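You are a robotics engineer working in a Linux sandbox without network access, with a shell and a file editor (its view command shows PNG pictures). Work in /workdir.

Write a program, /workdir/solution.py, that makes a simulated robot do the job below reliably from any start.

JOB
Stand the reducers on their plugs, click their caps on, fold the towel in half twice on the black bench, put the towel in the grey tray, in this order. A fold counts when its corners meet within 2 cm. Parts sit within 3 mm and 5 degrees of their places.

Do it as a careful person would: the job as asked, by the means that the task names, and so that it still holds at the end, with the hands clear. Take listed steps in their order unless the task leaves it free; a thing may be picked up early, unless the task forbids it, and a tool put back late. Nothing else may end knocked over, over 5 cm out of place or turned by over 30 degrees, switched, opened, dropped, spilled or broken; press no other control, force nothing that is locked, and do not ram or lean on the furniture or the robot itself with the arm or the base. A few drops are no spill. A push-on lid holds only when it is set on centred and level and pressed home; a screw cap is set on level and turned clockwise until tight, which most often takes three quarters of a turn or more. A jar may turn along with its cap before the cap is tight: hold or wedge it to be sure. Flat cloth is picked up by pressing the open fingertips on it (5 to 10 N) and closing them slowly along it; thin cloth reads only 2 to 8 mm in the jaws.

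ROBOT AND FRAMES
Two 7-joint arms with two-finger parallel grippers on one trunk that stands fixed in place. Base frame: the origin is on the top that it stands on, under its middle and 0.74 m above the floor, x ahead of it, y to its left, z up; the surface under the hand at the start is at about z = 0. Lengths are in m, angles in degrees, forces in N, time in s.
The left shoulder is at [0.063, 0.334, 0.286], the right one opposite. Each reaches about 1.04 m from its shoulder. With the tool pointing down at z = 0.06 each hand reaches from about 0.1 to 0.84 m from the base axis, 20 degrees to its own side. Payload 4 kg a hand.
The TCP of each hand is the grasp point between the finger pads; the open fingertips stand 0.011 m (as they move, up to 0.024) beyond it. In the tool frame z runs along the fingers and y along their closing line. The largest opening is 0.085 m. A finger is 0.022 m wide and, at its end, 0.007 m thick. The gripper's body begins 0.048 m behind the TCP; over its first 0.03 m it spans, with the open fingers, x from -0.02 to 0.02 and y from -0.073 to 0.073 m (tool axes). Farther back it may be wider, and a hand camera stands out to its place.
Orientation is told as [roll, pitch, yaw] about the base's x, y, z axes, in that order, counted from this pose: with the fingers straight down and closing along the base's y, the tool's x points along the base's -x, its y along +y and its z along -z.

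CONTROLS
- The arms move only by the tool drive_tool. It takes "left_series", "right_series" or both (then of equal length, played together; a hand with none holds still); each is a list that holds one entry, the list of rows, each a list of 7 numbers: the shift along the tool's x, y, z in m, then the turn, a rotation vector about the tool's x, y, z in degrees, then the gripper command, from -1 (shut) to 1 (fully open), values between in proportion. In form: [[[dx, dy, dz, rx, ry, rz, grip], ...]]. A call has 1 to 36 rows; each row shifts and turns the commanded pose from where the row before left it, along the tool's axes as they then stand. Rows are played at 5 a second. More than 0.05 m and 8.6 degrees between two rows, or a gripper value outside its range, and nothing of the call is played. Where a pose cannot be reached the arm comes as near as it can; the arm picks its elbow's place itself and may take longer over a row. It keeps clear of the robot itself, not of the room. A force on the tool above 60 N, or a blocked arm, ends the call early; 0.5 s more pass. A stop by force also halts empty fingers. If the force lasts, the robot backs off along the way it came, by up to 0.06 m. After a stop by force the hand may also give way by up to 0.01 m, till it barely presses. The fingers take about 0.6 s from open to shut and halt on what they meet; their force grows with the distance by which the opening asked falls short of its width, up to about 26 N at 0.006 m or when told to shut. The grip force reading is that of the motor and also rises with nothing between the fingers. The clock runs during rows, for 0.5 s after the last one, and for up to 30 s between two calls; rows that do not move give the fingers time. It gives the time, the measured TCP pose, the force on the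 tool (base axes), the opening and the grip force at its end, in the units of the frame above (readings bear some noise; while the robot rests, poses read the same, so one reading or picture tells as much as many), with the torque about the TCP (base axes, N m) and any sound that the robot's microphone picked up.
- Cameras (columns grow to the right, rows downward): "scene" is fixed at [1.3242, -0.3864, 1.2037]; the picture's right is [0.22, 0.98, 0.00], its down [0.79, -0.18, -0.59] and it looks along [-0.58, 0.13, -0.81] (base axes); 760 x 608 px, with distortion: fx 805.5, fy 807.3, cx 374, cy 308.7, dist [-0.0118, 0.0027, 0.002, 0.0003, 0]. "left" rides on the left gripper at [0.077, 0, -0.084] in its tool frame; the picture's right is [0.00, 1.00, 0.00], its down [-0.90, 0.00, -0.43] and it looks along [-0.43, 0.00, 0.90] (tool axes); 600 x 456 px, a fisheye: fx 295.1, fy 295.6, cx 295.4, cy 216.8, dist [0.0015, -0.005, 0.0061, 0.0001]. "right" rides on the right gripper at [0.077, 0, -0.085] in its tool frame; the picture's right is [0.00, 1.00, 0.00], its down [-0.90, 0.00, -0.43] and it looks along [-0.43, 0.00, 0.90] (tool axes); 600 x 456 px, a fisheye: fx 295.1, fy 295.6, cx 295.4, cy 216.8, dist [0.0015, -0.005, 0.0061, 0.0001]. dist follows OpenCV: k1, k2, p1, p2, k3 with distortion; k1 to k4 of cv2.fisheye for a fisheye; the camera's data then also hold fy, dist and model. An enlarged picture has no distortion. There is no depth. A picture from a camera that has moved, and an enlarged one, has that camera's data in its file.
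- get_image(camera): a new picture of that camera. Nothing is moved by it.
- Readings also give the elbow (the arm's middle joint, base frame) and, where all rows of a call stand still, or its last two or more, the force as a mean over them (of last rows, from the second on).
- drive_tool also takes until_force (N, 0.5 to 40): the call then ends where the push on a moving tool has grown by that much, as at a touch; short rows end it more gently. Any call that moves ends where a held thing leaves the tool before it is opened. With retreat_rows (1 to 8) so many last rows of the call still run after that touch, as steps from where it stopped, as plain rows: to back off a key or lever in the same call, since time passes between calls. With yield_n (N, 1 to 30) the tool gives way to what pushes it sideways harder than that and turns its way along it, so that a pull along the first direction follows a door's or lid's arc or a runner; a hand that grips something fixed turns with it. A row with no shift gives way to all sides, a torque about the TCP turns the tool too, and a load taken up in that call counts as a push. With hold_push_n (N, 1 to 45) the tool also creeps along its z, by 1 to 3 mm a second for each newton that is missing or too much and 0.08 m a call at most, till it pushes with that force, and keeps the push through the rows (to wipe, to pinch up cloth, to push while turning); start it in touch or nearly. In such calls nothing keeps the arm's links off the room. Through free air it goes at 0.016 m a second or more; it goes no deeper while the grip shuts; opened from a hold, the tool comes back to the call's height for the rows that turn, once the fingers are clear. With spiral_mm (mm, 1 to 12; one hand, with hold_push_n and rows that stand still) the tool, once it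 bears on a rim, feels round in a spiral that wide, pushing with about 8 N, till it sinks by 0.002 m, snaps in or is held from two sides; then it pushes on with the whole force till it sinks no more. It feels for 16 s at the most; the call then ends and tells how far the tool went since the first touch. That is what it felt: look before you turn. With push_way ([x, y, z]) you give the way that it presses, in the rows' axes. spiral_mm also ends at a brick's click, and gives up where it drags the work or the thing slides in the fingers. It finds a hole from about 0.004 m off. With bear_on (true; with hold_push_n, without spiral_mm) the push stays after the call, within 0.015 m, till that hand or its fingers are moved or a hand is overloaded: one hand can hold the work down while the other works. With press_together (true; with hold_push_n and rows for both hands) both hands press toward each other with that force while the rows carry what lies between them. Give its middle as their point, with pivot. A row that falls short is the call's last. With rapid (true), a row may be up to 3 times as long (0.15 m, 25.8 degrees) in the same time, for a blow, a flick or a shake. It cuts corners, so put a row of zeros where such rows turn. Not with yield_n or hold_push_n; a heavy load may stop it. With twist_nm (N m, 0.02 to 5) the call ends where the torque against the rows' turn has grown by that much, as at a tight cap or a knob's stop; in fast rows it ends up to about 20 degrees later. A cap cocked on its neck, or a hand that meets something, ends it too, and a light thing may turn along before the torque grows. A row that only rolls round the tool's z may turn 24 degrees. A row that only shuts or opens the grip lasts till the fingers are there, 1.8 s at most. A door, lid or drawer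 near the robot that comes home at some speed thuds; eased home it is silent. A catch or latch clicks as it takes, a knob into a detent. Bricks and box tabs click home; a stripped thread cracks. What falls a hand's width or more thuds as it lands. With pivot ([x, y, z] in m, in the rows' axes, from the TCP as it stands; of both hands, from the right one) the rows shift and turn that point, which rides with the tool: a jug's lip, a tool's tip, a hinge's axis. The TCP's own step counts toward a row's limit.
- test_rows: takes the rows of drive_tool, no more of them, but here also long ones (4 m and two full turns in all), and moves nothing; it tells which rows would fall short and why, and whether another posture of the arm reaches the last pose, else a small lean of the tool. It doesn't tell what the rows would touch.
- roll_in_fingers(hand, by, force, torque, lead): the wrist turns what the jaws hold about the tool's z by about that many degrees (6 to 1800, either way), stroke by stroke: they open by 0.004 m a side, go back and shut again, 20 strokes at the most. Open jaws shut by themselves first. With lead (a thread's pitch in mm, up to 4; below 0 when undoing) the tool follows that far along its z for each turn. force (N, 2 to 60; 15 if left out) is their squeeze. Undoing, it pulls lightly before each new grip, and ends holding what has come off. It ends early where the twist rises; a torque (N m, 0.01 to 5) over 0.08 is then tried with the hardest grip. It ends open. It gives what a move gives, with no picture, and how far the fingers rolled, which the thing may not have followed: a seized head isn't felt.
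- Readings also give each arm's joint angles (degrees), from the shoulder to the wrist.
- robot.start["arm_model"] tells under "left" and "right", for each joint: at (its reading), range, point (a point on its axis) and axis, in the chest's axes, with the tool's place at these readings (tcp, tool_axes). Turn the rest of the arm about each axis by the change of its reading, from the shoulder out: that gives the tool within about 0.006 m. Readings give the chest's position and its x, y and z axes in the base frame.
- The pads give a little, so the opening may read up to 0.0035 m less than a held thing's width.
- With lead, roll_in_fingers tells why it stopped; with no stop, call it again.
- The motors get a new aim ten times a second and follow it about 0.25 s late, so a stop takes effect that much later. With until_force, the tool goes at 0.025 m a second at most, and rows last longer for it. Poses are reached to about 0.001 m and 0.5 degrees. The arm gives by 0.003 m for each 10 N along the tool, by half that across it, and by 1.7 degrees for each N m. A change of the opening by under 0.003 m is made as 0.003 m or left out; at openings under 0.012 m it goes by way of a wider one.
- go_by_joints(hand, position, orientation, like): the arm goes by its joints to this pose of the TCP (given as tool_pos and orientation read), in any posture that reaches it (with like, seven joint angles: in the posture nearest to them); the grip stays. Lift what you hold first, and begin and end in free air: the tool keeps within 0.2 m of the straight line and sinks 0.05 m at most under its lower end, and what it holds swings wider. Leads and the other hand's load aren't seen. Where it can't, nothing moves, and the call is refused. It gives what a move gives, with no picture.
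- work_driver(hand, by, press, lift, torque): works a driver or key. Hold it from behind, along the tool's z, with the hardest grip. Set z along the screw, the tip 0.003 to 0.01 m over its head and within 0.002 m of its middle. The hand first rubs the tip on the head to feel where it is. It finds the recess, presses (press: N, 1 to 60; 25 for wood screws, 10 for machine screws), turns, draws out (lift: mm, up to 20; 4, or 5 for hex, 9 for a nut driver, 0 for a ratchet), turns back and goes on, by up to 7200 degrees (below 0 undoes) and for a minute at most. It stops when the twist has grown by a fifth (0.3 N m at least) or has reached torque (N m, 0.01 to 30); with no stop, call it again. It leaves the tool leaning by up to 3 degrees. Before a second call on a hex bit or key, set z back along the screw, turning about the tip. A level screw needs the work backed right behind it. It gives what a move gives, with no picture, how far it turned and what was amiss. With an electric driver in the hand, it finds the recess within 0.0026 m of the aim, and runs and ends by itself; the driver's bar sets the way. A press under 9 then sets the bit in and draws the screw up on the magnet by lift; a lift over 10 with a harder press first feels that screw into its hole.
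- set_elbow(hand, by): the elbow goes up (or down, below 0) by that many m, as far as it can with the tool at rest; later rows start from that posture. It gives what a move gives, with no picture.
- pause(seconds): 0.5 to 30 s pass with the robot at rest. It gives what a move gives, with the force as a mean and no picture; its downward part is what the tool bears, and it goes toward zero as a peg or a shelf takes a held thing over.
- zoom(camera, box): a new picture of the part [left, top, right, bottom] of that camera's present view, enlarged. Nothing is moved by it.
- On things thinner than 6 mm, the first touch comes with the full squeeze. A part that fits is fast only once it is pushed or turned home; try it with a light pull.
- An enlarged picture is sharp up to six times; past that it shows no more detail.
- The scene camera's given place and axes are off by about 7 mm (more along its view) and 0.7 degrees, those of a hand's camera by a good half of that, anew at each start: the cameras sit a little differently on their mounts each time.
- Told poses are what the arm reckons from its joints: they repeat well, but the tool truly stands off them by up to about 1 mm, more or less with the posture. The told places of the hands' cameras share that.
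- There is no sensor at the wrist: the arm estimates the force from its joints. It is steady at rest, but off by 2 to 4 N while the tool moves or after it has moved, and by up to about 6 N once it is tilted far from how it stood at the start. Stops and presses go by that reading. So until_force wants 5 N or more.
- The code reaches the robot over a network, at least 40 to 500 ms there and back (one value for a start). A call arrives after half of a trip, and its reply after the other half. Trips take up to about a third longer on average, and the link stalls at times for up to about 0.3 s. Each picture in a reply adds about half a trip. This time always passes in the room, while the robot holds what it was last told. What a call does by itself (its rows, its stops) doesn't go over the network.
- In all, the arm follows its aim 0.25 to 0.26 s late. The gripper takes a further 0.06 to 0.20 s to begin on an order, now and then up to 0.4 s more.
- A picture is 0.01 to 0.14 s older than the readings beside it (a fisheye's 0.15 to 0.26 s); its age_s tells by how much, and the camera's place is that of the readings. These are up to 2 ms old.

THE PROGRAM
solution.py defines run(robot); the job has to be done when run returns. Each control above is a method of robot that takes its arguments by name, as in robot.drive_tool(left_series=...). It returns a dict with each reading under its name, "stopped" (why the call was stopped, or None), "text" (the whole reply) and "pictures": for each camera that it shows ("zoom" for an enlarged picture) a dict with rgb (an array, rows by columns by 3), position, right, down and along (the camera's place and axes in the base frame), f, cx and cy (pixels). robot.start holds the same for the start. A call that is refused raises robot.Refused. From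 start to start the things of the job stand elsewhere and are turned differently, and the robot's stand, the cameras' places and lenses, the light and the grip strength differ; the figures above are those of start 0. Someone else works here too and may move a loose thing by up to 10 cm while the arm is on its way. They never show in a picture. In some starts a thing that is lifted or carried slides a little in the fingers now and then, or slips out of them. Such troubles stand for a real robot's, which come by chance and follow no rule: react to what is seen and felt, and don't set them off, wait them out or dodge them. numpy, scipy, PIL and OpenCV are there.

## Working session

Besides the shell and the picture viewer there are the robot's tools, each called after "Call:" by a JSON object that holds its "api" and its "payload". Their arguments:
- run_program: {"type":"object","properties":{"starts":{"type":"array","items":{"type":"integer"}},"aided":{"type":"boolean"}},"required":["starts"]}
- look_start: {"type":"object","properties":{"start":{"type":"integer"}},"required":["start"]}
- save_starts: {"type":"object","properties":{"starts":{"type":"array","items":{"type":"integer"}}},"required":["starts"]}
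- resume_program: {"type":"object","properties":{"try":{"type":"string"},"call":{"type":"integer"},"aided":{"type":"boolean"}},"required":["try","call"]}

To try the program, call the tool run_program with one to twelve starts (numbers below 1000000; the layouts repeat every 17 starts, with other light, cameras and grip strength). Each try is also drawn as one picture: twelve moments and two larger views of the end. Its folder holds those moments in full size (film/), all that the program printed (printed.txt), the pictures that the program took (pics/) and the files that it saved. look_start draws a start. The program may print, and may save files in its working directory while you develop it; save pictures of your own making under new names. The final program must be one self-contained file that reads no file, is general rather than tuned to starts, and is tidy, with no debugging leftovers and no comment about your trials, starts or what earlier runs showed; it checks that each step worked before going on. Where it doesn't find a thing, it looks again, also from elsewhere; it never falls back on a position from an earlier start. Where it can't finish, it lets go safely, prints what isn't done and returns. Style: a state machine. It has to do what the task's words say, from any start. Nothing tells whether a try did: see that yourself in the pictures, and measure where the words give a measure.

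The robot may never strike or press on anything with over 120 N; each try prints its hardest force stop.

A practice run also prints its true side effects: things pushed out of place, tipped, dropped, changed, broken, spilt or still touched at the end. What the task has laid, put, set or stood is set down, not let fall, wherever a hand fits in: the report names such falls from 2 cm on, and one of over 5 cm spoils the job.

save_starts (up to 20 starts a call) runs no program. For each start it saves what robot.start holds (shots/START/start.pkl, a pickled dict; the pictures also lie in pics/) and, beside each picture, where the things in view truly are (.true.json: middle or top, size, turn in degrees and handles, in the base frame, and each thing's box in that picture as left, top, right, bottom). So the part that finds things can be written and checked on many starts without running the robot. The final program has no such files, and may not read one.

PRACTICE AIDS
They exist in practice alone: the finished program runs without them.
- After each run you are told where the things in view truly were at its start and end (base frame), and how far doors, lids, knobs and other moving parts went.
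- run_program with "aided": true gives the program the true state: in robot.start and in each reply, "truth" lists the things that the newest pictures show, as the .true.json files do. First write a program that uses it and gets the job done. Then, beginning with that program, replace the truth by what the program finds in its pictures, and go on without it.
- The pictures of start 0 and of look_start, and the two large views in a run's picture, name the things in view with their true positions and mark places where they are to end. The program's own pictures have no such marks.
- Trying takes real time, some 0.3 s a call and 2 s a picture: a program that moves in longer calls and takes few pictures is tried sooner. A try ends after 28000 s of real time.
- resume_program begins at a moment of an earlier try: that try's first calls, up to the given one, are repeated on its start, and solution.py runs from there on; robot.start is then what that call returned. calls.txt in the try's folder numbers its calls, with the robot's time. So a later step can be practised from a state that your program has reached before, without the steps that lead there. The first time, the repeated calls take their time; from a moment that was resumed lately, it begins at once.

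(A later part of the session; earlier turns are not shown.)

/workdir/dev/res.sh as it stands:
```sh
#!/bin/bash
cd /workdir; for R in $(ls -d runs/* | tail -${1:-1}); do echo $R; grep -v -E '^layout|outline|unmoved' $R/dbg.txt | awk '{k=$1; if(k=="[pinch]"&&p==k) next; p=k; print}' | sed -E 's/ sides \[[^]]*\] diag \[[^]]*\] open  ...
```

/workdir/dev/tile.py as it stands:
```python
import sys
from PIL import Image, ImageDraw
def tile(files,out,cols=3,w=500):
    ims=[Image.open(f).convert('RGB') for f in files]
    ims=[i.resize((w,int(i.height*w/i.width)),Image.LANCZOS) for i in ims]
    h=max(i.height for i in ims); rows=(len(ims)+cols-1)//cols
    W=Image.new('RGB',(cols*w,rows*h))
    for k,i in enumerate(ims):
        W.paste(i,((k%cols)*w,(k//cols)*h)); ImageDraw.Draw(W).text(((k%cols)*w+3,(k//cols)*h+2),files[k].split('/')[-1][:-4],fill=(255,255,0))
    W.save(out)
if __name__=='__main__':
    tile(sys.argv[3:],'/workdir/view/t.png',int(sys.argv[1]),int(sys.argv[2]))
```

```bash
cd /workdir; for s in 132 136 138 140 142; do echo "--- $s"; grep -E "^== fold|nipped|carried|pinched|\[hang|\[laid" runs/101_start$s/dbg.txt | awk '/^== fold/{n++; buf=""} {buf=buf "\n" $0} /nipped/{seen=1} /\[laid/{if(seen) print buf; seen=0; buf=""}' | grep -v "\[laid\|\[hang" | cut -c1-150; done; sed -n '/def grip/,/def lift/p' dev/src/30_body.py
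```

```text
--- 132

== fold 990 (1359)
  pinched [right] [2.4]
  nipped [0.414 -0.134 0.030 245.0 -30.1 0.000] 6.0 None
  nipped [0.431 -0.097 0.035 245.3 -9.8 -0.099] 6.4 None
  nipped [0.450 -0.056 0.034 244.9 -0.100 -0.000] 11.6 None
  carried [0.679 -0.024 0.155 119.5 0.166] miss [-0.906 0.872 0.230 0.262 -1.2] [11.2 2.4]
  carried [0.446 -0.155 0.009 118.5 0.167] miss [1.1 0.627 1.3 -0.716 0.000] [11.2 2.4]
--- 136

== fold 634 (844)
  pinched [right] [4.6]
  nipped [0.450 -0.098 0.030 244.2 -29.8 -0.091] 4.2 None
  nipped [0.469 -0.059 0.034 244.5 -10.0 0.099] 3.4 None
  nipped [0.487 -0.018 0.033 244.6 0.100 -0.100] 12.2 None
  carried [0.636 0.073 0.154 126.7 0.168] miss [-0.137 -0.777 -0.621 -0.191 0.882] [12.5 4.6]
  carried [0.448 -0.066 0.010 126.8 0.165] miss [-1.1 0.552 1.6 -0.067 -1.5] [12.5 4.6]

== fold 1122 (1882)
  pinched [right] [3.4]
  nipped [0.450 -0.098 0.031 244.2 -30.3 0.181] 3.4 None
  nipped [0.469 -0.060 0.035 244.4 -10.3 0.000] 3.0 None
  nipped [0.446 -0.109 0.030 244.6 -30.4 -0.181] 3.4 None
  nipped [0.463 -0.071 0.034 244.3 -10.1 0.099] 3.0 None
  nipped [0.440 -0.120 0.031 244.7 -30.1 0.091] 8.4 None
  nipped [0.458 -0.082 0.035 244.4 -10.0 0.099] 14.4 None
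  nipped [0.477 -0.041 0.033 244.8 0.000 -0.300] 15.6 None
  carried [0.637 0.074 0.156 127.1 0.165] miss [0.289 0.309 0.935 0.242 -2.0] [7.2 3.0]
  carried [0.449 -0.067 0.010 126.7 0.165] miss [-0.637 -0.355 1.7 -0.132 -2.3] [8.4 3.4]
--- 138

== fold 874 (1308)
  pinched [right] [3.6]
  nipped [0.349 -0.288 0.030 218.0 -34.2 -0.176] 6.1 None
  nipped [0.383 -0.261 0.034 217.8 -15.6 0.098] 3.2 None
  nipped [0.420 -0.234 0.032 217.6 -0.200 0.200] 15.1 None
  carried [0.590 -0.210 0.156 89.9 0.171] miss [0.142 0.139 0.578 -0.019 -0.005] [15.1 3.6]
  carried [0.370 -0.210 0.008 90.3 0.171] miss [-0.224 -0.726 0.252 0.389 0.318] [15.1 3.6]
--- 140

== fold 703 (940)
  pinched [right] [3.6]
  nipped [0.351 -0.290 0.029 214.6 -33.7 0.088] 13.0 None
  nipped [0.388 -0.266 0.035 214.4 -18.1 0.387] 13.0 None
  nipped [0.426 -0.239 0.033 214.6 -0.100 -0.100] 3.6 None
  carried [0.591 -0.243 0.155 89.5 0.174] miss [-0.677 -0.505 0.338 0.002 1.5] [3.6 3.6]
  carried [0.372 -0.240 0.010 89.6 0.172] miss [-0.079 0.133 1.7 0.089 -0.025] [3.6 3.6]

== fold 1096 (1635)
  pinched [right] [2.9]
  nipped [0.354 -0.288 0.029 216.4 -34.4 0.088] 4.0 None
  nipped [0.389 -0.261 0.035 216.1 -16.1 -0.195] 7.2 None
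  nipped [0.426 -0.235 0.033 216.2 0.100 0.000] 6.5 None
  carried [0.592 -0.243 0.154 89.6 0.172] miss [0.389 -0.792 -0.973 0.016 1.3] [6.5 2.5]
  carried [0.371 -0.241 0.010 89.6 0.167] miss [-0.267 -0.412 2.0 0.070 -3.1] [6.8 2.5]
--- 142

== fold 906 (1253)
  pinched [right] [2.8]
  nipped [0.350 -0.290 0.031 217.1 -34.0 -0.088] 12.0 None
  nipped [0.385 -0.265 0.035 216.8 -15.8 0.000] 12.3 None
  nipped [0.423 -0.237 0.033 217.2 0.000 0.000] 2.8 None
  nipped [0.341 -0.298 0.031 217.1 -34.1 0.088] 8.1 None
  nipped [0.376 -0.274 0.037 217.3 -15.7 -0.585] 3.1 None
  nipped [0.412 -0.244 0.033 216.9 -0.100 -0.100] 3.9 None
  carried [0.588 -0.239 0.156 90.4 0.170] miss [-1.0 0.507 0.812 0.163 -1.4] [3.9 2.8]
  carried [0.369 -0.241 0.009 90.3 0.174] miss [-0.124 -0.035 0.754 0.076 2.8] [3.9 3.1]

== fold 1337 (2089)
  pinched [right] [2.8]
  nipped [0.349 -0.290 0.030 218.3 -33.9 -0.088] 3.9 None
  nipped [0.384 -0.264 0.035 218.2 -16.2 0.000] 3.6 None
  nipped [0.421 -0.235 0.034 218.4 0.300 -0.300] 4.5 None
  carried [0.590 -0.239 0.155 89.6 0.171] miss [0.727 0.098 -0.442 -0.658 -0.667] [4.5 2.8]
  carried [0.369 -0.240 0.010 90.2 0.172] miss [-0.854 0.399 2.3 -0.044 0.447] [4.5 3.1]
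    def grip(self, openings, rows=1, **options):
        """Bring the fingers to these openings over so many rows, with the hands at rest."""
        return self.move({hand: self.pose(hand) for hand in openings}, openings=openings, least=rows, **options)

    def settle(self, hand, pose):
        """Go to a pose close by, and take out what the arm falls short of it."""
        for _ in range(3):
            miss = pose - self.pose(hand)
            if norm(miss[:2]) < 0.0004 and abs(miss[2]) < 0.001 and norm(miss[3:]) < 0.5:
                break
            self.move({hand: pose}, speed=0.08)

    def lift(self, hand, by, speed=0.12):
```

```bash
cd /workdir; for s in 127 128 136 138 131 129 140; do echo "--- $s"; awk '/^== stow/{f=1} /^== (smooth|unfold|finish)/{f=0} f' runs/101_start$s/dbg.txt | grep -v "parked\|unmoved\|outline\|^tray" | sed 's/sides.*open/open/' | cut -c1-200; done
```

```text
--- 127
== stow 803 (1251)
  stow [11.6 12.1 16.5] left [0.505 -0.155 0.026 185.9 0.000 0.000] [0.364 0.045 0.029 68.2] [0.152 0.223 0.016 28.5]
  pressed l [0.505 -0.156 0.026 186.1 0.100 0.200] [-3.2 0.400 5.4]
  pinched [] [0.000]
    [pinch] [[0.477 0.073 0.004] [0.478 0.072 0.001] [0.462 0.059 0.001] [0.478 0.068 0.017]] open 0.260 top 0.019 MAX 24 21
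  pressed l [0.504 -0.153 0.023 185.6 -0.200 0.100] [-1.4 0.100 7.3]
  pinched [left] [3.1]
    [pinch] [[0.479 0.065 0.005] [0.477 0.068 0.001] [0.461 0.055 0.001] [0.480 0.060 0.017]] open 0.240 top 0.032 MAX 25 21
  drawn [0.364 0.044 0.053 68.4 -0.100 0.400] miss [0.039 -0.753 0.127] 2.9
    [lined] [[0.548 -0.020 0.005] [0.550 -0.019 0.001] [0.546 0.002 0.001] [0.543 -0.018 0.017]] open 0.240 top 0.047 MAX 26 22
  drawn [0.158 0.216 0.039 28.5 4.1 -23.6] miss [0.615 1.1 0.952] 2.9
    [in] [[0.256 0.061 0.008] [0.273 0.059 0.005] [0.296 0.079 0.005] [0.255 0.066 0.022]] open 0.260 top 0.034 MAX 46 44
== study 853 (1368)
    [survey] [[0.263 0.055 0.008] [0.280 0.054 0.005] [0.299 0.075 0.005] [0.261 0.060 0.021]] open 0.270 top 0.032 MAX 44 41
  shape 2 sides [28.5 5.8 -6.2 -6.1] skew -11.1 stray 5.8 blunt [8.3 22.1 0.641 8.3] [[0.082 0.110] [0.299 0.043] [0.318 0.198] [0.132 0.246]]
    [corner 3 two] [[0.263 0.055 0.008] [0.280 0.054 0.005] [0.299 0.075 0.005] [0.261 0.060 0.021]] open 0.270 top 0.032 MAX 44 41
--- 128
== stow 1304 (1845)
  stow [10.0 12.0 31.5] left [0.358 -0.335 0.027 148.6 8.0 0.000] [0.372 -0.090 0.050 29.8] [0.266 0.164 0.016 15.0]
  pressed l [0.357 -0.335 0.027 148.6 7.9 0.099] [1.0 0.200 6.0]
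  pinched [left] [1.5]
    [pinch] [[0.477 -0.146 0.001] [0.477 -0.143 0.002] [0.472 -0.144 0.008] [0.464 -0.145 0.002]] open 0.260 top 0.022 MAX 13 13
TROUBLE stow Trouble('the towel has slipped out of the fingers') None snap 
== put_down 1340 (1901)
== study 1343 (1903)
    [survey] [[0.525 -0.169 0.001] [0.527 -0.167 0.002] [0.523 -0.165 0.009] [0.517 -0.159 0.002]] open 0.270 top 0.016 MAX 13 13
  shape 2 sides [0.574 9.4 -5.8 -2.9] skew 11.4 stray 2.6 blunt [4.4 6.6 1.6 -0.151] [[0.413 -0.325] [0.532 -0.167] [0.404 -0.071] [0.298 -0.231]]
    [corner 3 two] [[0.525 -0.169 0.001] [0.527 -0.167 0.002] [0.523 -0.165 0.009] [0.517 -0.159 0.002]] open 0.270 top 0.016 MAX 13 13
== stow 1360 (1922)
  stow [45.7 52.2 56.6] left [0.406 -0.308 0.027 182.0 8.0 0.000] [0.340 -0.038 0.050 28.4] [0.266 0.164 0.016 15.0]
  pressed l [0.407 -0.308 0.025 182.1 8.2 0.099] [0.400 2.8 5.3]
  pinched [left] [2.8]
    [pinch] [[0.525 -0.176 0.001] [0.526 -0.175 0.002] [0.522 -0.172 0.009] [0.516 -0.166 0.002]] open 0.270 top 0.041 MAX 13 13
  drawn [0.339 -0.038 0.074 28.3 -0.300 0.300] miss [-0.370 0.630 -0.199] 2.8
    [lined] [[0.429 -0.257 0.001] [0.288 -0.175 0.004] [0.297 -0.188 0.020] [0.436 -0.245 0.003]] open 0.280 top 0.072 MAX 164 164
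  drawn [0.267 0.163 0.041 15.1 2.1 -3.0] miss [-0.384 0.315 1.4] 2.8
    [in] [[0.369 -0.094 0.004] [0.247 0.008 0.007] [0.251 0.000 0.007] [0.379 -0.090 0.001]] open 0.310 top 0.050 MAX 165 164
== study 1406 (2013)
  untwist left [-26.1 38.8 -101.8 116.3 36.0 79.2 76.1] [0.430 0.025 0.340 139.9 0.000 0.000]
  untwisted [38.7 23.4 -0.800 70.8 0.300 86.0 0.800] None
    [survey] [[0.369 -0.094 0.002] [0.247 0.007 0.007] [0.254 -0.005 0.007] [0.379 -0.090 0.001]] open 0.310 top 0.046 MAX 164 164
  shape 2 sides [-29.7 -17.2 59.4 98.8] skew -78.7 stray 15.5 blunt [-0.059 10.4 12.9 4.3] [[0.198 -0.056] [0.356 -0.115] [0.431 -0.005] [0.258 0.186]]
    [corner 4 two] [[0.369 -0.094 0.002] [0.247 0.007 0.007] [0.254 -0.005 0.007] [0.379 -0.090 0.001]] open 0.310 top 0.046 MAX 164 164
--- 136
== stow 1270 (2471)
  stow [21.2 23.5 44.1] left [0.488 -0.143 0.026 190.6 0.000 0.000] [0.330 0.038 0.030 76.0] [0.148 0.216 0.016 3.8]
  pressed l [0.488 -0.143 0.027 190.4 0.000 0.300] [0.600 -0.600 6.3]
  pinched [left] [2.7]
    [pinch] [[0.453 0.070 0.009] [0.433 0.061 0.001] [0.431 0.078 0.004] [0.463 0.081 0.007]] open 0.260 top 0.027 MAX 37 36
  drawn [0.330 0.037 0.055 76.3 -0.100 -0.100] miss [0.298 -0.980 1.2] 2.3
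    [lined] [[0.508 -0.049 0.008] [0.515 -0.024 0.001] [0.528 -0.034 0.004] [0.513 -0.062 0.007]] open 0.260 top 0.042 MAX 39 38
  drawn [0.155 0.209 0.039 3.4 11.9 -19.6] miss [1.2 0.764 0.694] 2.7
    [in] [[0.182 0.030 0.012] [0.216 0.028 0.005] [0.205 0.017 0.010] [0.171 0.016 0.010]] open 0.260 top 0.036 MAX 47 47
== study 1309 (2552)
    [survey] [[0.184 0.021 0.013] [0.219 0.020 0.005] [0.207 0.009 0.010] [0.174 0.006 0.011]] open 0.270 top 0.036 MAX 48 47
  shape 2 sides [28.9 15.1 -0.192 -21.4] skew -7.5 stray 15.9 blunt [7.1 27.7 7.4 10.9] [[0.029 0.135] [0.196 -0.019] [0.283 0.122] [0.117 0.230]]
    [corner 4 two] [[0.184 0.021 0.013] [0.219 0.020 0.005] [0.207 0.009 0.010] [0.174 0.006 0.011]] open 0.270 top 0.036 MAX 48 47
--- 138
== stow 959 (1490)
  stow [29.1 33.5 33.5] left [0.359 -0.291 0.026 149.4 0.000 0.000] [0.378 -0.039 0.050 25.3] [0.209 0.094 0.016 70.5]
  pressed l [0.359 -0.292 0.026 149.7 -0.000 -0.100] [-0.200 3.2 5.4]
  pinched [left] [4.4]
    [pinch] [[0.474 -0.094 0.010] [0.452 -0.099 0.001] [0.470 -0.092 0.001] [0.473 -0.095 0.009]] open 0.260 top 0.026 MAX 24 23
  drawn [0.378 -0.039 0.075 25.5 0.200 -0.200] miss [0.489 -0.234 0.800] 3.6
    [lined] [[0.478 -0.204 0.010] [0.484 -0.181 0.001] [0.483 -0.200 0.001] [0.477 -0.202 0.008]] open 0.230 top 0.060 MAX 25 24
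  drawn [0.209 0.093 0.040 70.5 -1.7 -1.8] miss [-0.320 -0.393 0.122] 4.0
    [in] [[0.363 -0.048 0.051] [0.373 -0.043 0.039] [0.368 -0.053 0.045] [0.359 -0.051 0.050]] open 0.250 top 0.051 MAX 20 16
== study 1001 (1579)
    [survey] [[0.363 -0.048 0.051] [0.373 -0.042 0.039] [0.367 -0.053 0.046] [0.359 -0.051 0.050]] open 0.250 top 0.051 MAX 20 17
  shape 2 sides [-0.002 4.8 17.3 5.6] skew 7.9 stray 3.9 blunt [4.7 3.9 2.5 12.5] [[0.391 0.082] [0.194 0.100] [0.166 -0.053] [0.380 -0.074]]
    [corner 3 two] [[0.363 -0.048 0.051] [0.373 -0.042 0.039] [0.367 -0.053 0.046] [0.359 -0.051 0.050]] open 0.250 top 0.051 MAX 20 17
--- 131
== stow 793 (1204)
  stow [16.7 22.8 27.9] left [0.518 -0.166 0.026 188.5 0.000 0.000] [0.382 0.057 0.050 57.1] [0.145 0.165 0.016 73.5]
  pressed l [0.519 -0.167 0.026 188.6 0.100 -0.200] [-0.400 0.100 6.4]
  pinched [left] [1.9]
    [pinch] [[0.483 0.057 0.005] [0.483 0.057 0.002] [0.480 0.053 0.001] [0.479 0.048 0.021]] open 0.250 top 0.032 MAX 21 10
  drawn [0.383 0.057 0.076 57.4 0.000 -0.100] miss [0.273 -0.030 1.8] 1.9
    [lined] [[0.558 -0.017 0.005] [0.559 -0.016 0.002] [0.557 -0.013 0.001] [0.553 -0.010 0.021]] open 0.240 top 0.061 MAX 21 9
  drawn [0.148 0.160 0.039 73.2 -10.9 -9.5] miss [0.533 0.737 0.252] 1.9
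    [in] [[0.350 0.103 0.008] [0.355 0.106 0.006] [0.355 0.109 0.005] [0.341 0.113 0.026]] open 0.260 top 0.026 MAX 26 16
== study 834 (1291)
    [survey] [[0.350 0.103 0.008] [0.355 0.106 0.006] [0.355 0.109 0.005] [0.341 0.113 0.025]] open 0.260 top 0.025 MAX 25 16
  shape 2 sides [8.0 1.8 -6.0 -5.1] skew -0.762 stray 2.5 blunt [5.3 7.8 1.5 5.8] [[0.168 0.030] [0.361 0.102] [0.299 0.241] [0.122 0.169]]
    [corner 3 two] [[0.350 0.103 0.008] [0.355 0.106 0.006] [0.355 0.109 0.005] [0.341 0.113 0.025]] open 0.260 top 0.025 MAX 25 16
--- 129
== stow 1223 (2306)
  stow [5.6 12.5 22.0] left [0.514 -0.162 0.026 188.8 0.000 0.000] [0.373 0.053 0.045 60.5] [0.116 0.135 0.016 84.7]
  pressed l [0.514 -0.163 0.026 188.8 0.300 0.200] [0.600 -1.5 5.9]
  pinched [left] [3.5]
    [pinch] [[0.473 0.059 0.001] [0.494 0.056 0.008] [0.495 0.054 0.009] [0.447 0.046 0.003]] open 0.270 top 0.031 MAX 49 49
  drawn [0.372 0.053 0.068 60.9 0.100 0.300] miss [-1.4 -0.401 -0.317] 3.2
    [lined] [[0.564 -0.002 0.001] [0.552 -0.020 0.008] [0.549 -0.020 0.009] [0.563 0.029 0.004]] open 0.260 top 0.062 MAX 51 51
  drawn [0.118 0.131 0.041 84.7 -9.8 -3.8] miss [0.721 0.302 1.4] 3.5
    [in] [[0.329 0.103 0.006] [0.318 0.086 0.013] [0.315 0.088 0.013] [0.327 0.134 0.012]] open 0.270 top 0.032 MAX 49 49
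== study 1258 (2411)
    [survey] [[0.330 0.104 0.005] [0.319 0.087 0.013] [0.316 0.088 0.013] [0.327 0.135 0.012]] open 0.280 top 0.028 MAX 49 49
  shape 2 sides [22.7 13.3 3.9 -4.1] skew -19.6 stray 9.5 blunt [3.5 24.6 3.2 4.4] [[0.149 0.011] [0.352 0.099] [0.262 0.236] [0.083 0.142]]
    [corner 4 two] [[0.330 0.104 0.005] [0.319 0.087 0.013] [0.316 0.088 0.013] [0.327 0.135 0.012]] open 0.280 top 0.028 MAX 49 49
--- 140
== stow 1187 (1835)
  stow [29.0 31.8 37.0] left [0.363 -0.324 0.027 144.8 8.0 0.000] [0.384 -0.086 0.050 30.6] [0.221 0.087 0.016 53.3]
  pressed l [0.364 -0.325 0.026 144.9 7.9 0.497] [0.700 1.1 5.8]
  pinched [left] [2.9]
    [pinch] [[0.478 -0.149 0.001] [0.479 -0.141 0.007] [0.481 -0.139 0.005] [0.479 -0.148 0.004]] open 0.250 top 0.036 MAX 11 10
  drawn [0.384 -0.085 0.074 31.0 -0.200 0.100] miss [-0.206 0.808 0.500] 2.9
    [lined] [[0.495 -0.224 0.001] [0.502 -0.229 0.007] [0.502 -0.231 0.005] [0.496 -0.226 0.004]] open 0.230 top 0.062 MAX 11 10
  drawn [0.222 0.087 0.041 52.8 -0.700 -1.6] miss [0.864 0.295 0.811] 2.9
    [in] [[0.380 -0.050 0.005] [0.380 -0.046 0.013] [0.380 -0.050 0.012] [0.376 -0.049 0.010]] open 0.250 top 0.029 MAX 9 5
== study 1228 (1922)
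    [survey] [[0.381 -0.050 0.005] [0.381 -0.047 0.013] [0.381 -0.050 0.012] [0.377 -0.050 0.010]] open 0.250 top 0.032 MAX 9 5
  shape 2 sides [8.7 0.286 -14.5 -0.595] skew 17.3 stray 2.3 blunt [6.7 4.2 2.4 12.2] [[0.178 -0.038] [0.384 -0.055] [0.395 0.096] [0.212 0.109]]
    [corner 4 two] [[0.381 -0.050 0.005] [0.381 -0.047 0.013] [0.381 -0.050 0.012] [0.377 -0.050 0.010]] open 0.250 top 0.032 MAX 9 5
```

```bash
cd /workdir; grep -n "TRAY_HALF =\|TRAY_RIM =" dev/src/*.py; sed -n '/^def long_side_first/,/^$/p' dev/src/*.py; grep -h "shape 2" runs/093_start1{14,17,18,19,24}/dbg.txt -B3 | grep "survey\|shape" | sed 's/.*sides \[0.*MAX/MAX/' | cut -c1-110 | paste - - ; awk '/^== inspect/{f=1} f' runs/101_start137/dbg.txt | grep "\[survey\]\|  edge\|^== \|  lay\|shape\|pinched" | sed 's/sides \[0.*//' | grep -v "== study" | tail -n +22 | cut -c1-170 | head -70
```

```text
dev/src/22_bench.py:6:TRAY_HALF = 0.1215
dev/src/22_bench.py:7:TRAY_RIM = 0.025
def long_side_first(corners):
    sides = norm(np.roll(corners, -1, 0) - corners)
    return np.roll(corners, -int(sides[1::2].sum() > sides[::2].sum()), 0)

MAX 22 21	  shape 2 sides [-5.5 9.0 4.9 9.8] skew -7.8 stray 3.9 blunt [-2.8 12.2 4.6 13.7] [[0.390 -0.029] [0.507 -0.18
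MAX 18 17	  shape 2 sides [4.9 10.0 -4.3 7.6] skew -7.3 stray 3.7 blunt [4.6 13.3 -1.7 12.1] [[0.634 -0.084] [0.512 0.07
MAX 18 16	  shape 2 sides [7.2 14.8 -5.0 -6.6] skew 6.5 stray 2.0 blunt [4.3 12.1 5.3 3.9] [[0.155 0.036] [0.349 0.106] 
MAX 18 16	  shape 2 sides [10.1 15.3 -4.2 -4.9] skew 5.6 stray 2.6 blunt [4.8 12.0 4.0 3.0] [[0.154 0.035] [0.350 0.106]
MAX 198 197	  shape 2 sides [108.3 34.1 15.2 44.3] skew 108.4 stray 36.1 blunt [81.5 34.4 10.1 -0.617] [[0.315 -0.121] [0.
MAX 22 14	  shape 2 sides [-4.8 1.5 0.865 2.6] skew -4.4 stray 2.8 blunt [0.005 0.731 2.6 8.2] [[0.391 -0.066] [0.470 -0
MAX 21 13	  shape 2 sides [0.790 2.2 -5.1 2.0] skew -3.6 stray 1.8 blunt [2.6 7.5 -0.166 0.816] [[0.609 -0.180] [0.528 0
MAX 27 19	  shape 2 sides [10.4 6.1 3.5 -9.9] skew -11.5 stray 3.7 blunt [2.5 12.4 5.4 19.1] [[0.137 0.045] [0.292 0.184
MAX 26 20	  shape 2 sides [11.2 7.1 2.9 -10.9] skew -8.8 stray 3.7 blunt [3.0 14.4 2.8 19.5] [[0.137 0.043] [0.293 0.182
MAX 17 10	  shape 2 sides [-0.929 1.8 -1.4 2.3] skew 1.2 stray 1.2 blunt [0.617 0.592 1.7 0.472] [[0.406 -0.030] [0.525 
MAX 16 10	  shape 2 sides [-1.5 2.6 -0.268 2.2] skew 1.3 stray 0.938 blunt [1.8 0.429 -0.166 0.766] [[0.647 -0.096] [0.5
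MAX 14 6	  shape 2 sides [-0.096 5.2 -0.574 -3.3] skew 1.8 stray 2.5 blunt [4.1 5.7 5.5 5.8] [[0.200 0.003] [0.341 0.14
MAX 13 5	  shape 2 sides [1.5 5.8 1.1 -3.4] skew 1.5 stray 1.8 blunt [4.1 3.0 3.8 7.2] [[0.202 0.003] [0.343 0.143] [0.
MAX 13 7	  shape 2 sides [-2.8 7.2 2.4 -6.2] skew -0.234 stray 2.4 blunt [23.8 5.8 8.1 7.1] [[0.154 -0.002] [0.327 0.08
MAX 13 7	  shape 2 sides [-6.8 7.9 5.9 -4.0] skew -4.2 stray 2.9 blunt [21.9 3.0 5.7 8.0] [[0.160 -0.000] [0.329 0.089]
MAX 14 7	  shape 2 sides [-25.3 8.9 -2.6 -22.4] skew -7.4 stray 8.1 blunt [16.2 5.8 5.8 11.4] [[0.181 0.101] [0.354 0.0
MAX 48 48	  shape 2 sides [-9.2 -3.2 18.8 26.1] skew -5.2 stray 11.4 blunt [1.9 -2.1 2.4 21.1] [[0.356 -0.018] [0.493 -0
MAX 19 18	  shape 2 sides [-3.8 1.3 0.554 2.8] skew 0.552 stray 1.4 blunt [0.318 0.535 3.2 5.4] [[0.373 0.006] [0.488 -0
MAX 20 18	  shape 2 sides [0.401 2.7 -3.5 1.9] skew 1.1 stray 1.5 blunt [3.4 5.1 0.467 0.409] [[0.613 -0.063] [0.496 0.0
MAX 18 17	  shape 2 sides [18.5 6.7 -9.4 -14.6] skew 19.4 stray 4.5 blunt [8.3 9.3 12.1 14.8] [[0.036 0.145] [0.221 0.03
MAX 18 17	  shape 2 sides [-10.8 -11.4 18.2 8.8] skew 19.7 stray 3.6 blunt [9.6 14.1 7.8 8.5] [[0.295 0.175] [0.125 0.25
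MAX 18 17	  shape 2 sides [18.0 6.7 -18.3 -4.4] skew 16.7 stray 10.9 blunt [26.5 10.3 7.9 18.8] [[0.038 -0.003] [0.245 0
MAX 18 17	  shape 2 sides [6.1 6.4 -35.1 0.555] skew 19.3 stray 8.9 blunt [27.5 8.8 2.0 16.4] [[0.049 -0.000] [0.244 0.0
MAX 35 34	  shape 2 sides [-9.0 -5.6 18.9 21.3] skew 2.5 stray 6.8 blunt [2.8 0.045 4.5 19.3] [[0.345 -0.035] [0.496 -0.
MAX 37 37	  shape 2 sides [8.1 25.0 -5.0 -1.5] skew -14.8 stray 6.8 blunt [6.8 22.7 3.5 0.862] [[0.594 -0.161] [0.487 0.
MAX 29 29	  shape 2 sides [-1.1 1.2 3.8 12.7] skew -3.6 stray 3.0 blunt [7.0 1.5 3.9 16.7] [[0.364 -0.084] [0.472 -0.248
MAX 29 29	  shape 2 sides [-0.957 -0.067 4.3 13.7] skew -4.3 stray 2.5 blunt [7.2 0.950 3.4 16.2] [[0.364 -0.084] [0.472
MAX 22 21	  shape 2 sides [-1.7 -7.0 6.5 13.9] skew -2.7 stray 3.1 blunt [4.4 6.4 2.4 12.6] [[0.333 0.150] [0.176 0.268]
MAX 22 21	  shape 2 sides [-3.1 -6.5 11.0 15.2] skew -0.640 stray 3.2 blunt [3.3 2.4 1.6 12.0] [[0.332 0.151] [0.177 0.2
MAX 21 21	  shape 2 sides [6.4 -31.1 -4.8 -62.1] skew 9.5 stray 4.7 blunt [2.1 12.2 3.8 9.2] [[0.036 0.107] [0.240 0.103
== lay_by_neighbour 556 (780)
== put_down 570 (808)
    [survey] [[0.238 -0.075 0.040] [0.447 0.076 0.025] [0.663 -0.226 0.016] [0.451 -0.322 0.001]] 
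  shape 0 sides [-10.9 -1.5 0.710 3.0] skew 1.1 stray 14.5 blunt [4.0 13.8 6.3 37.9] [[0.671 -0.229] [0.464 0.092] [0.214 -0.060] [0.424 -0.393]]
== lay_by_edge 580 (820)
  edge [0.667 -0.233] [0.450 0.085] 0.385 doubt 6.2 strain 0.936 lay 2.4 -1.0
  edge [0.667 -0.233] [0.450 0.085] 0.385 doubt 6.2 strain 2.1 lay 5.9 -1.0
  pinched [left right] [2.8 2.0]
  lay 2.4 [0.547 -0.252 -37.8] 0.343 True
    [survey] [[0.474 0.068 0.001] [0.680 -0.118 0.025] [0.449 -0.415 0.019] [0.276 -0.230 0.002]] 
  shape 0 sides [-3.2 -0.473 3.2 2.0] skew 7.4 stray 6.2 blunt [4.4 6.8 4.7 30.3] [[0.449 -0.426] [0.694 -0.123] [0.473 0.068] [0.221 -0.238]]
== smooth 636 (906)
    [survey] [[0.485 0.070 0.001] [0.700 -0.119 0.019] [0.455 -0.418 0.015] [0.280 -0.227 0.002]] 
  shape 0 
== lay_by_edge 677 (948)
  edge [0.706 -0.117] [0.485 0.066] 0.286 doubt 3.6 strain 1.2 lay 1.6 -1.0
  edge [0.706 -0.117] [0.485 0.066] 0.286 doubt 3.6 strain 1.3 lay 1.5 -1.0
  pinched [left right] [2.0 2.0]
  lay 1.6 [0.559 -0.051 37.2] 0.244 True
    [survey] [[0.481 0.069 0.001] [0.649 -0.150 0.019] [0.347 -0.391 0.014] [0.212 -0.174 0.001]] 
  shape 0 sides [2.6 1.8 -4.9 5.0] skew 1.3 stray 6.7 blunt [3.7 9.2 9.5 22.4] [[0.345 -0.398] [0.660 -0.159] [0.480 0.075] [0.169 -0.158]]
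== smooth 722 (1019)
    [survey] [[0.448 0.077 0.001] [0.613 -0.155 0.014] [0.299 -0.388 0.013] [0.180 -0.156 0.003]] 
  shape 0 sides [3.9 2.1 3.4 1.7] skew 5.8 stray 6.7 blunt [4.4 4.6 6.1 27.9] [[0.296 -0.394] [0.618 -0.161] [0.447 0.080] [0.126 -0.153]]
== lay_by_edge 766 (1067)
  edge [0.295 -0.390] [0.615 -0.156] 0.396 doubt 2.6 strain 11.5 lay 4.2 1.0
  edge [0.615 -0.156] [0.446 0.074] 0.286 doubt 3.6 strain 0.899 lay 2.3 1.0
  edge [0.615 -0.156] [0.446 0.074] 0.286 doubt 3.6 strain 1.6 lay 2.2 1.0
  pinched [left right] [2.0 2.0]
  lay 2.3 [0.324 -0.304 232.2] 0.244 True
    [survey] [[0.215 -0.198 0.006] [0.426 -0.374 0.024] [0.652 -0.113 0.001] [0.425 0.013 0.016]] 
  shape 0 sides [-29.1 5.1 -37.2 2.9] skew -4.6 stray 2.3 blunt [-0.441 6.0 25.1 0.981] [[0.426 -0.399] [0.655 -0.116] [0.419 0.066] [0.196 -0.212]]
== lay_by_edge 810 (1137)
  edge [0.649 -0.114] [0.394 0.037] 0.297 doubt 4.8 strain 2.1 lay 1.5 -1.0
  edge [0.649 -0.114] [0.394 0.037] 0.297 doubt 4.8 strain 2.7 lay 1.7 -1.0
  edge [0.649 -0.114] [0.394 0.037] 0.297 doubt 4.8 strain 2.9 lay 7.8 -1.0
  pinched [left right] [2.0 1.6]
  lay 1.6 [0.559 -0.051 37.2] 0.244 True
    [survey] [[0.181 -0.112 0.004] [0.340 -0.336 0.001] [0.659 -0.158 0.014] [0.503 0.035 0.009]] 
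  shape 0 sides [4.5 -4.2 2.2 5.9] skew -8.8 stray 3.1 blunt [18.0 5.7 27.4 8.3] [[0.330 -0.364] [0.669 -0.155] [0.514 0.089] [0.173 -0.110]]
== smooth 862 (1227)
    [survey] [[0.181 -0.112 0.004] [0.340 -0.337 0.001] [0.666 -0.157 0.005] [0.513 0.073 0.026]] 
  shape 0 sides [3.5 -0.390 3.3 4.6] skew -4.2 stray 4.1 blunt [17.5 2.1 5.5 7.8] [[0.330 -0.364] [0.668 -0.156] [0.514 0.093] [0.174 -0.110]]
== lay_by_edge 903 (1277)
  edge [0.517 0.087] [0.181 -0.110] 0.389 doubt 3.7 strain 8.7 lay 4.3 1.0
  edge [0.517 0.087] [0.181 -0.110] 0.389 doubt 3.7 strain 12.5 lay 4.4 1.0
  edge [0.666 -0.159] [0.517 0.087] 0.287 doubt 4.5 strain 0.672 lay 1.5 -1.0
  edge [0.181 -0.110] [0.349 -0.352] 0.294 doubt 4.6 strain 1.7 lay 2.1 1.0
  pinched [left right] [2.0 1.6]
  lay 1.5 [0.569 -0.019 44.7] 0.244 True
    [survey] [[0.204 -0.176 0.004] [0.415 -0.354 0.001] [0.676 -0.107 0.001] [0.480 0.071 0.028]] 
  shape 0 
== smooth 949 (1351)
    [survey] [[0.204 -0.177 0.004] [0.415 -0.356 0.001] [0.684 -0.103 0.001] [0.480 0.082 0.028]] 
  shape 0 sides [3.2 -1.5 2.6 6.5] skew -6.2 stray 4.1 blunt [17.6 7.9 5.2 7.3] [[0.412 -0.384] [0.688 -0.100] [0.478 0.103] [0.196 -0.175]]
== lay_by_edge 990 (1400)
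  edge [0.482 0.098] [0.204 -0.177] 0.392 doubt 3.7 strain 8.1 lay 4.4 1.0
  edge [0.482 0.098] [0.204 -0.177] 0.392 doubt 3.7 strain 8.7 lay 4.4 1.0
  edge [0.482 0.098] [0.204 -0.177] 0.392 doubt 3.7 strain 11.3 lay 5.3 1.0
  edge [0.204 -0.177] [0.428 -0.367] 0.294 doubt 4.9 strain 0.484 lay 2.1 1.0
  pinched [left right] [2.0 2.8]
  lay 2.1 [0.324 -0.304 232.2] 0.244 True
    [survey] [[0.203 -0.235 0.003] [0.413 -0.395 0.001] [0.673 -0.124 0.001] [0.454 0.039 0.027]] 
  shape 0 sides [4.5 4.6 2.1 -1.8] skew -9.0 stray 4.7 blunt [21.3 8.9 11.6 8.5] [[0.419 -0.423] [0.681 -0.123] [0.450 0.066] [0.195 -0.236]]
== smooth 1040 (1478)
    [survey] [[0.202 -0.235 0.003] [0.422 -0.399 0.001] [0.675 -0.125 0.001] [0.454 0.045 0.027]] 
  shape 0 sides [6.1 2.2 0.925 4.0] skew -4.2 stray 3.2 blunt [18.3 6.9 5.0 7.7] [[0.422 -0.427] [0.679 -0.122] [0.450 0.065] [0.195 -0.235]]
== lay_by_edge 1082 (1522)
  edge [0.673 -0.125] [0.453 0.060] 0.287 doubt 2.7 strain 0.971 lay 2.2 1.0
  edge [0.673 -0.125] [0.453 0.060] 0.287 doubt 2.7 strain 1.8 lay 2.3 1.0
```

```bash
cd /workdir; ls runs/101_start137/ | tr '\n' ' '; python3 dev/tile.py 4 400 runs/101_start137/outline_{06,07,10,12,15,17}.png runs/101_start130/outline_{11,12,16,17}.png runs/101_start127/corner_0{2,3}.png
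```

```text
calls.txt dbg.txt film film.png outline_01.png outline_02.png outline_03.png outline_04.png outline_05.png outline_06.png outline_07.png outline_08.png outline_09.png outline_10.png outline_11.png outline_12.png outline_13.png outline_14.png outline_15.png outline_16.png outline_17.png outline_18.png outline_19.png outline_20.png outline_21.png outline_22.png pics printed.txt solution.py 
```

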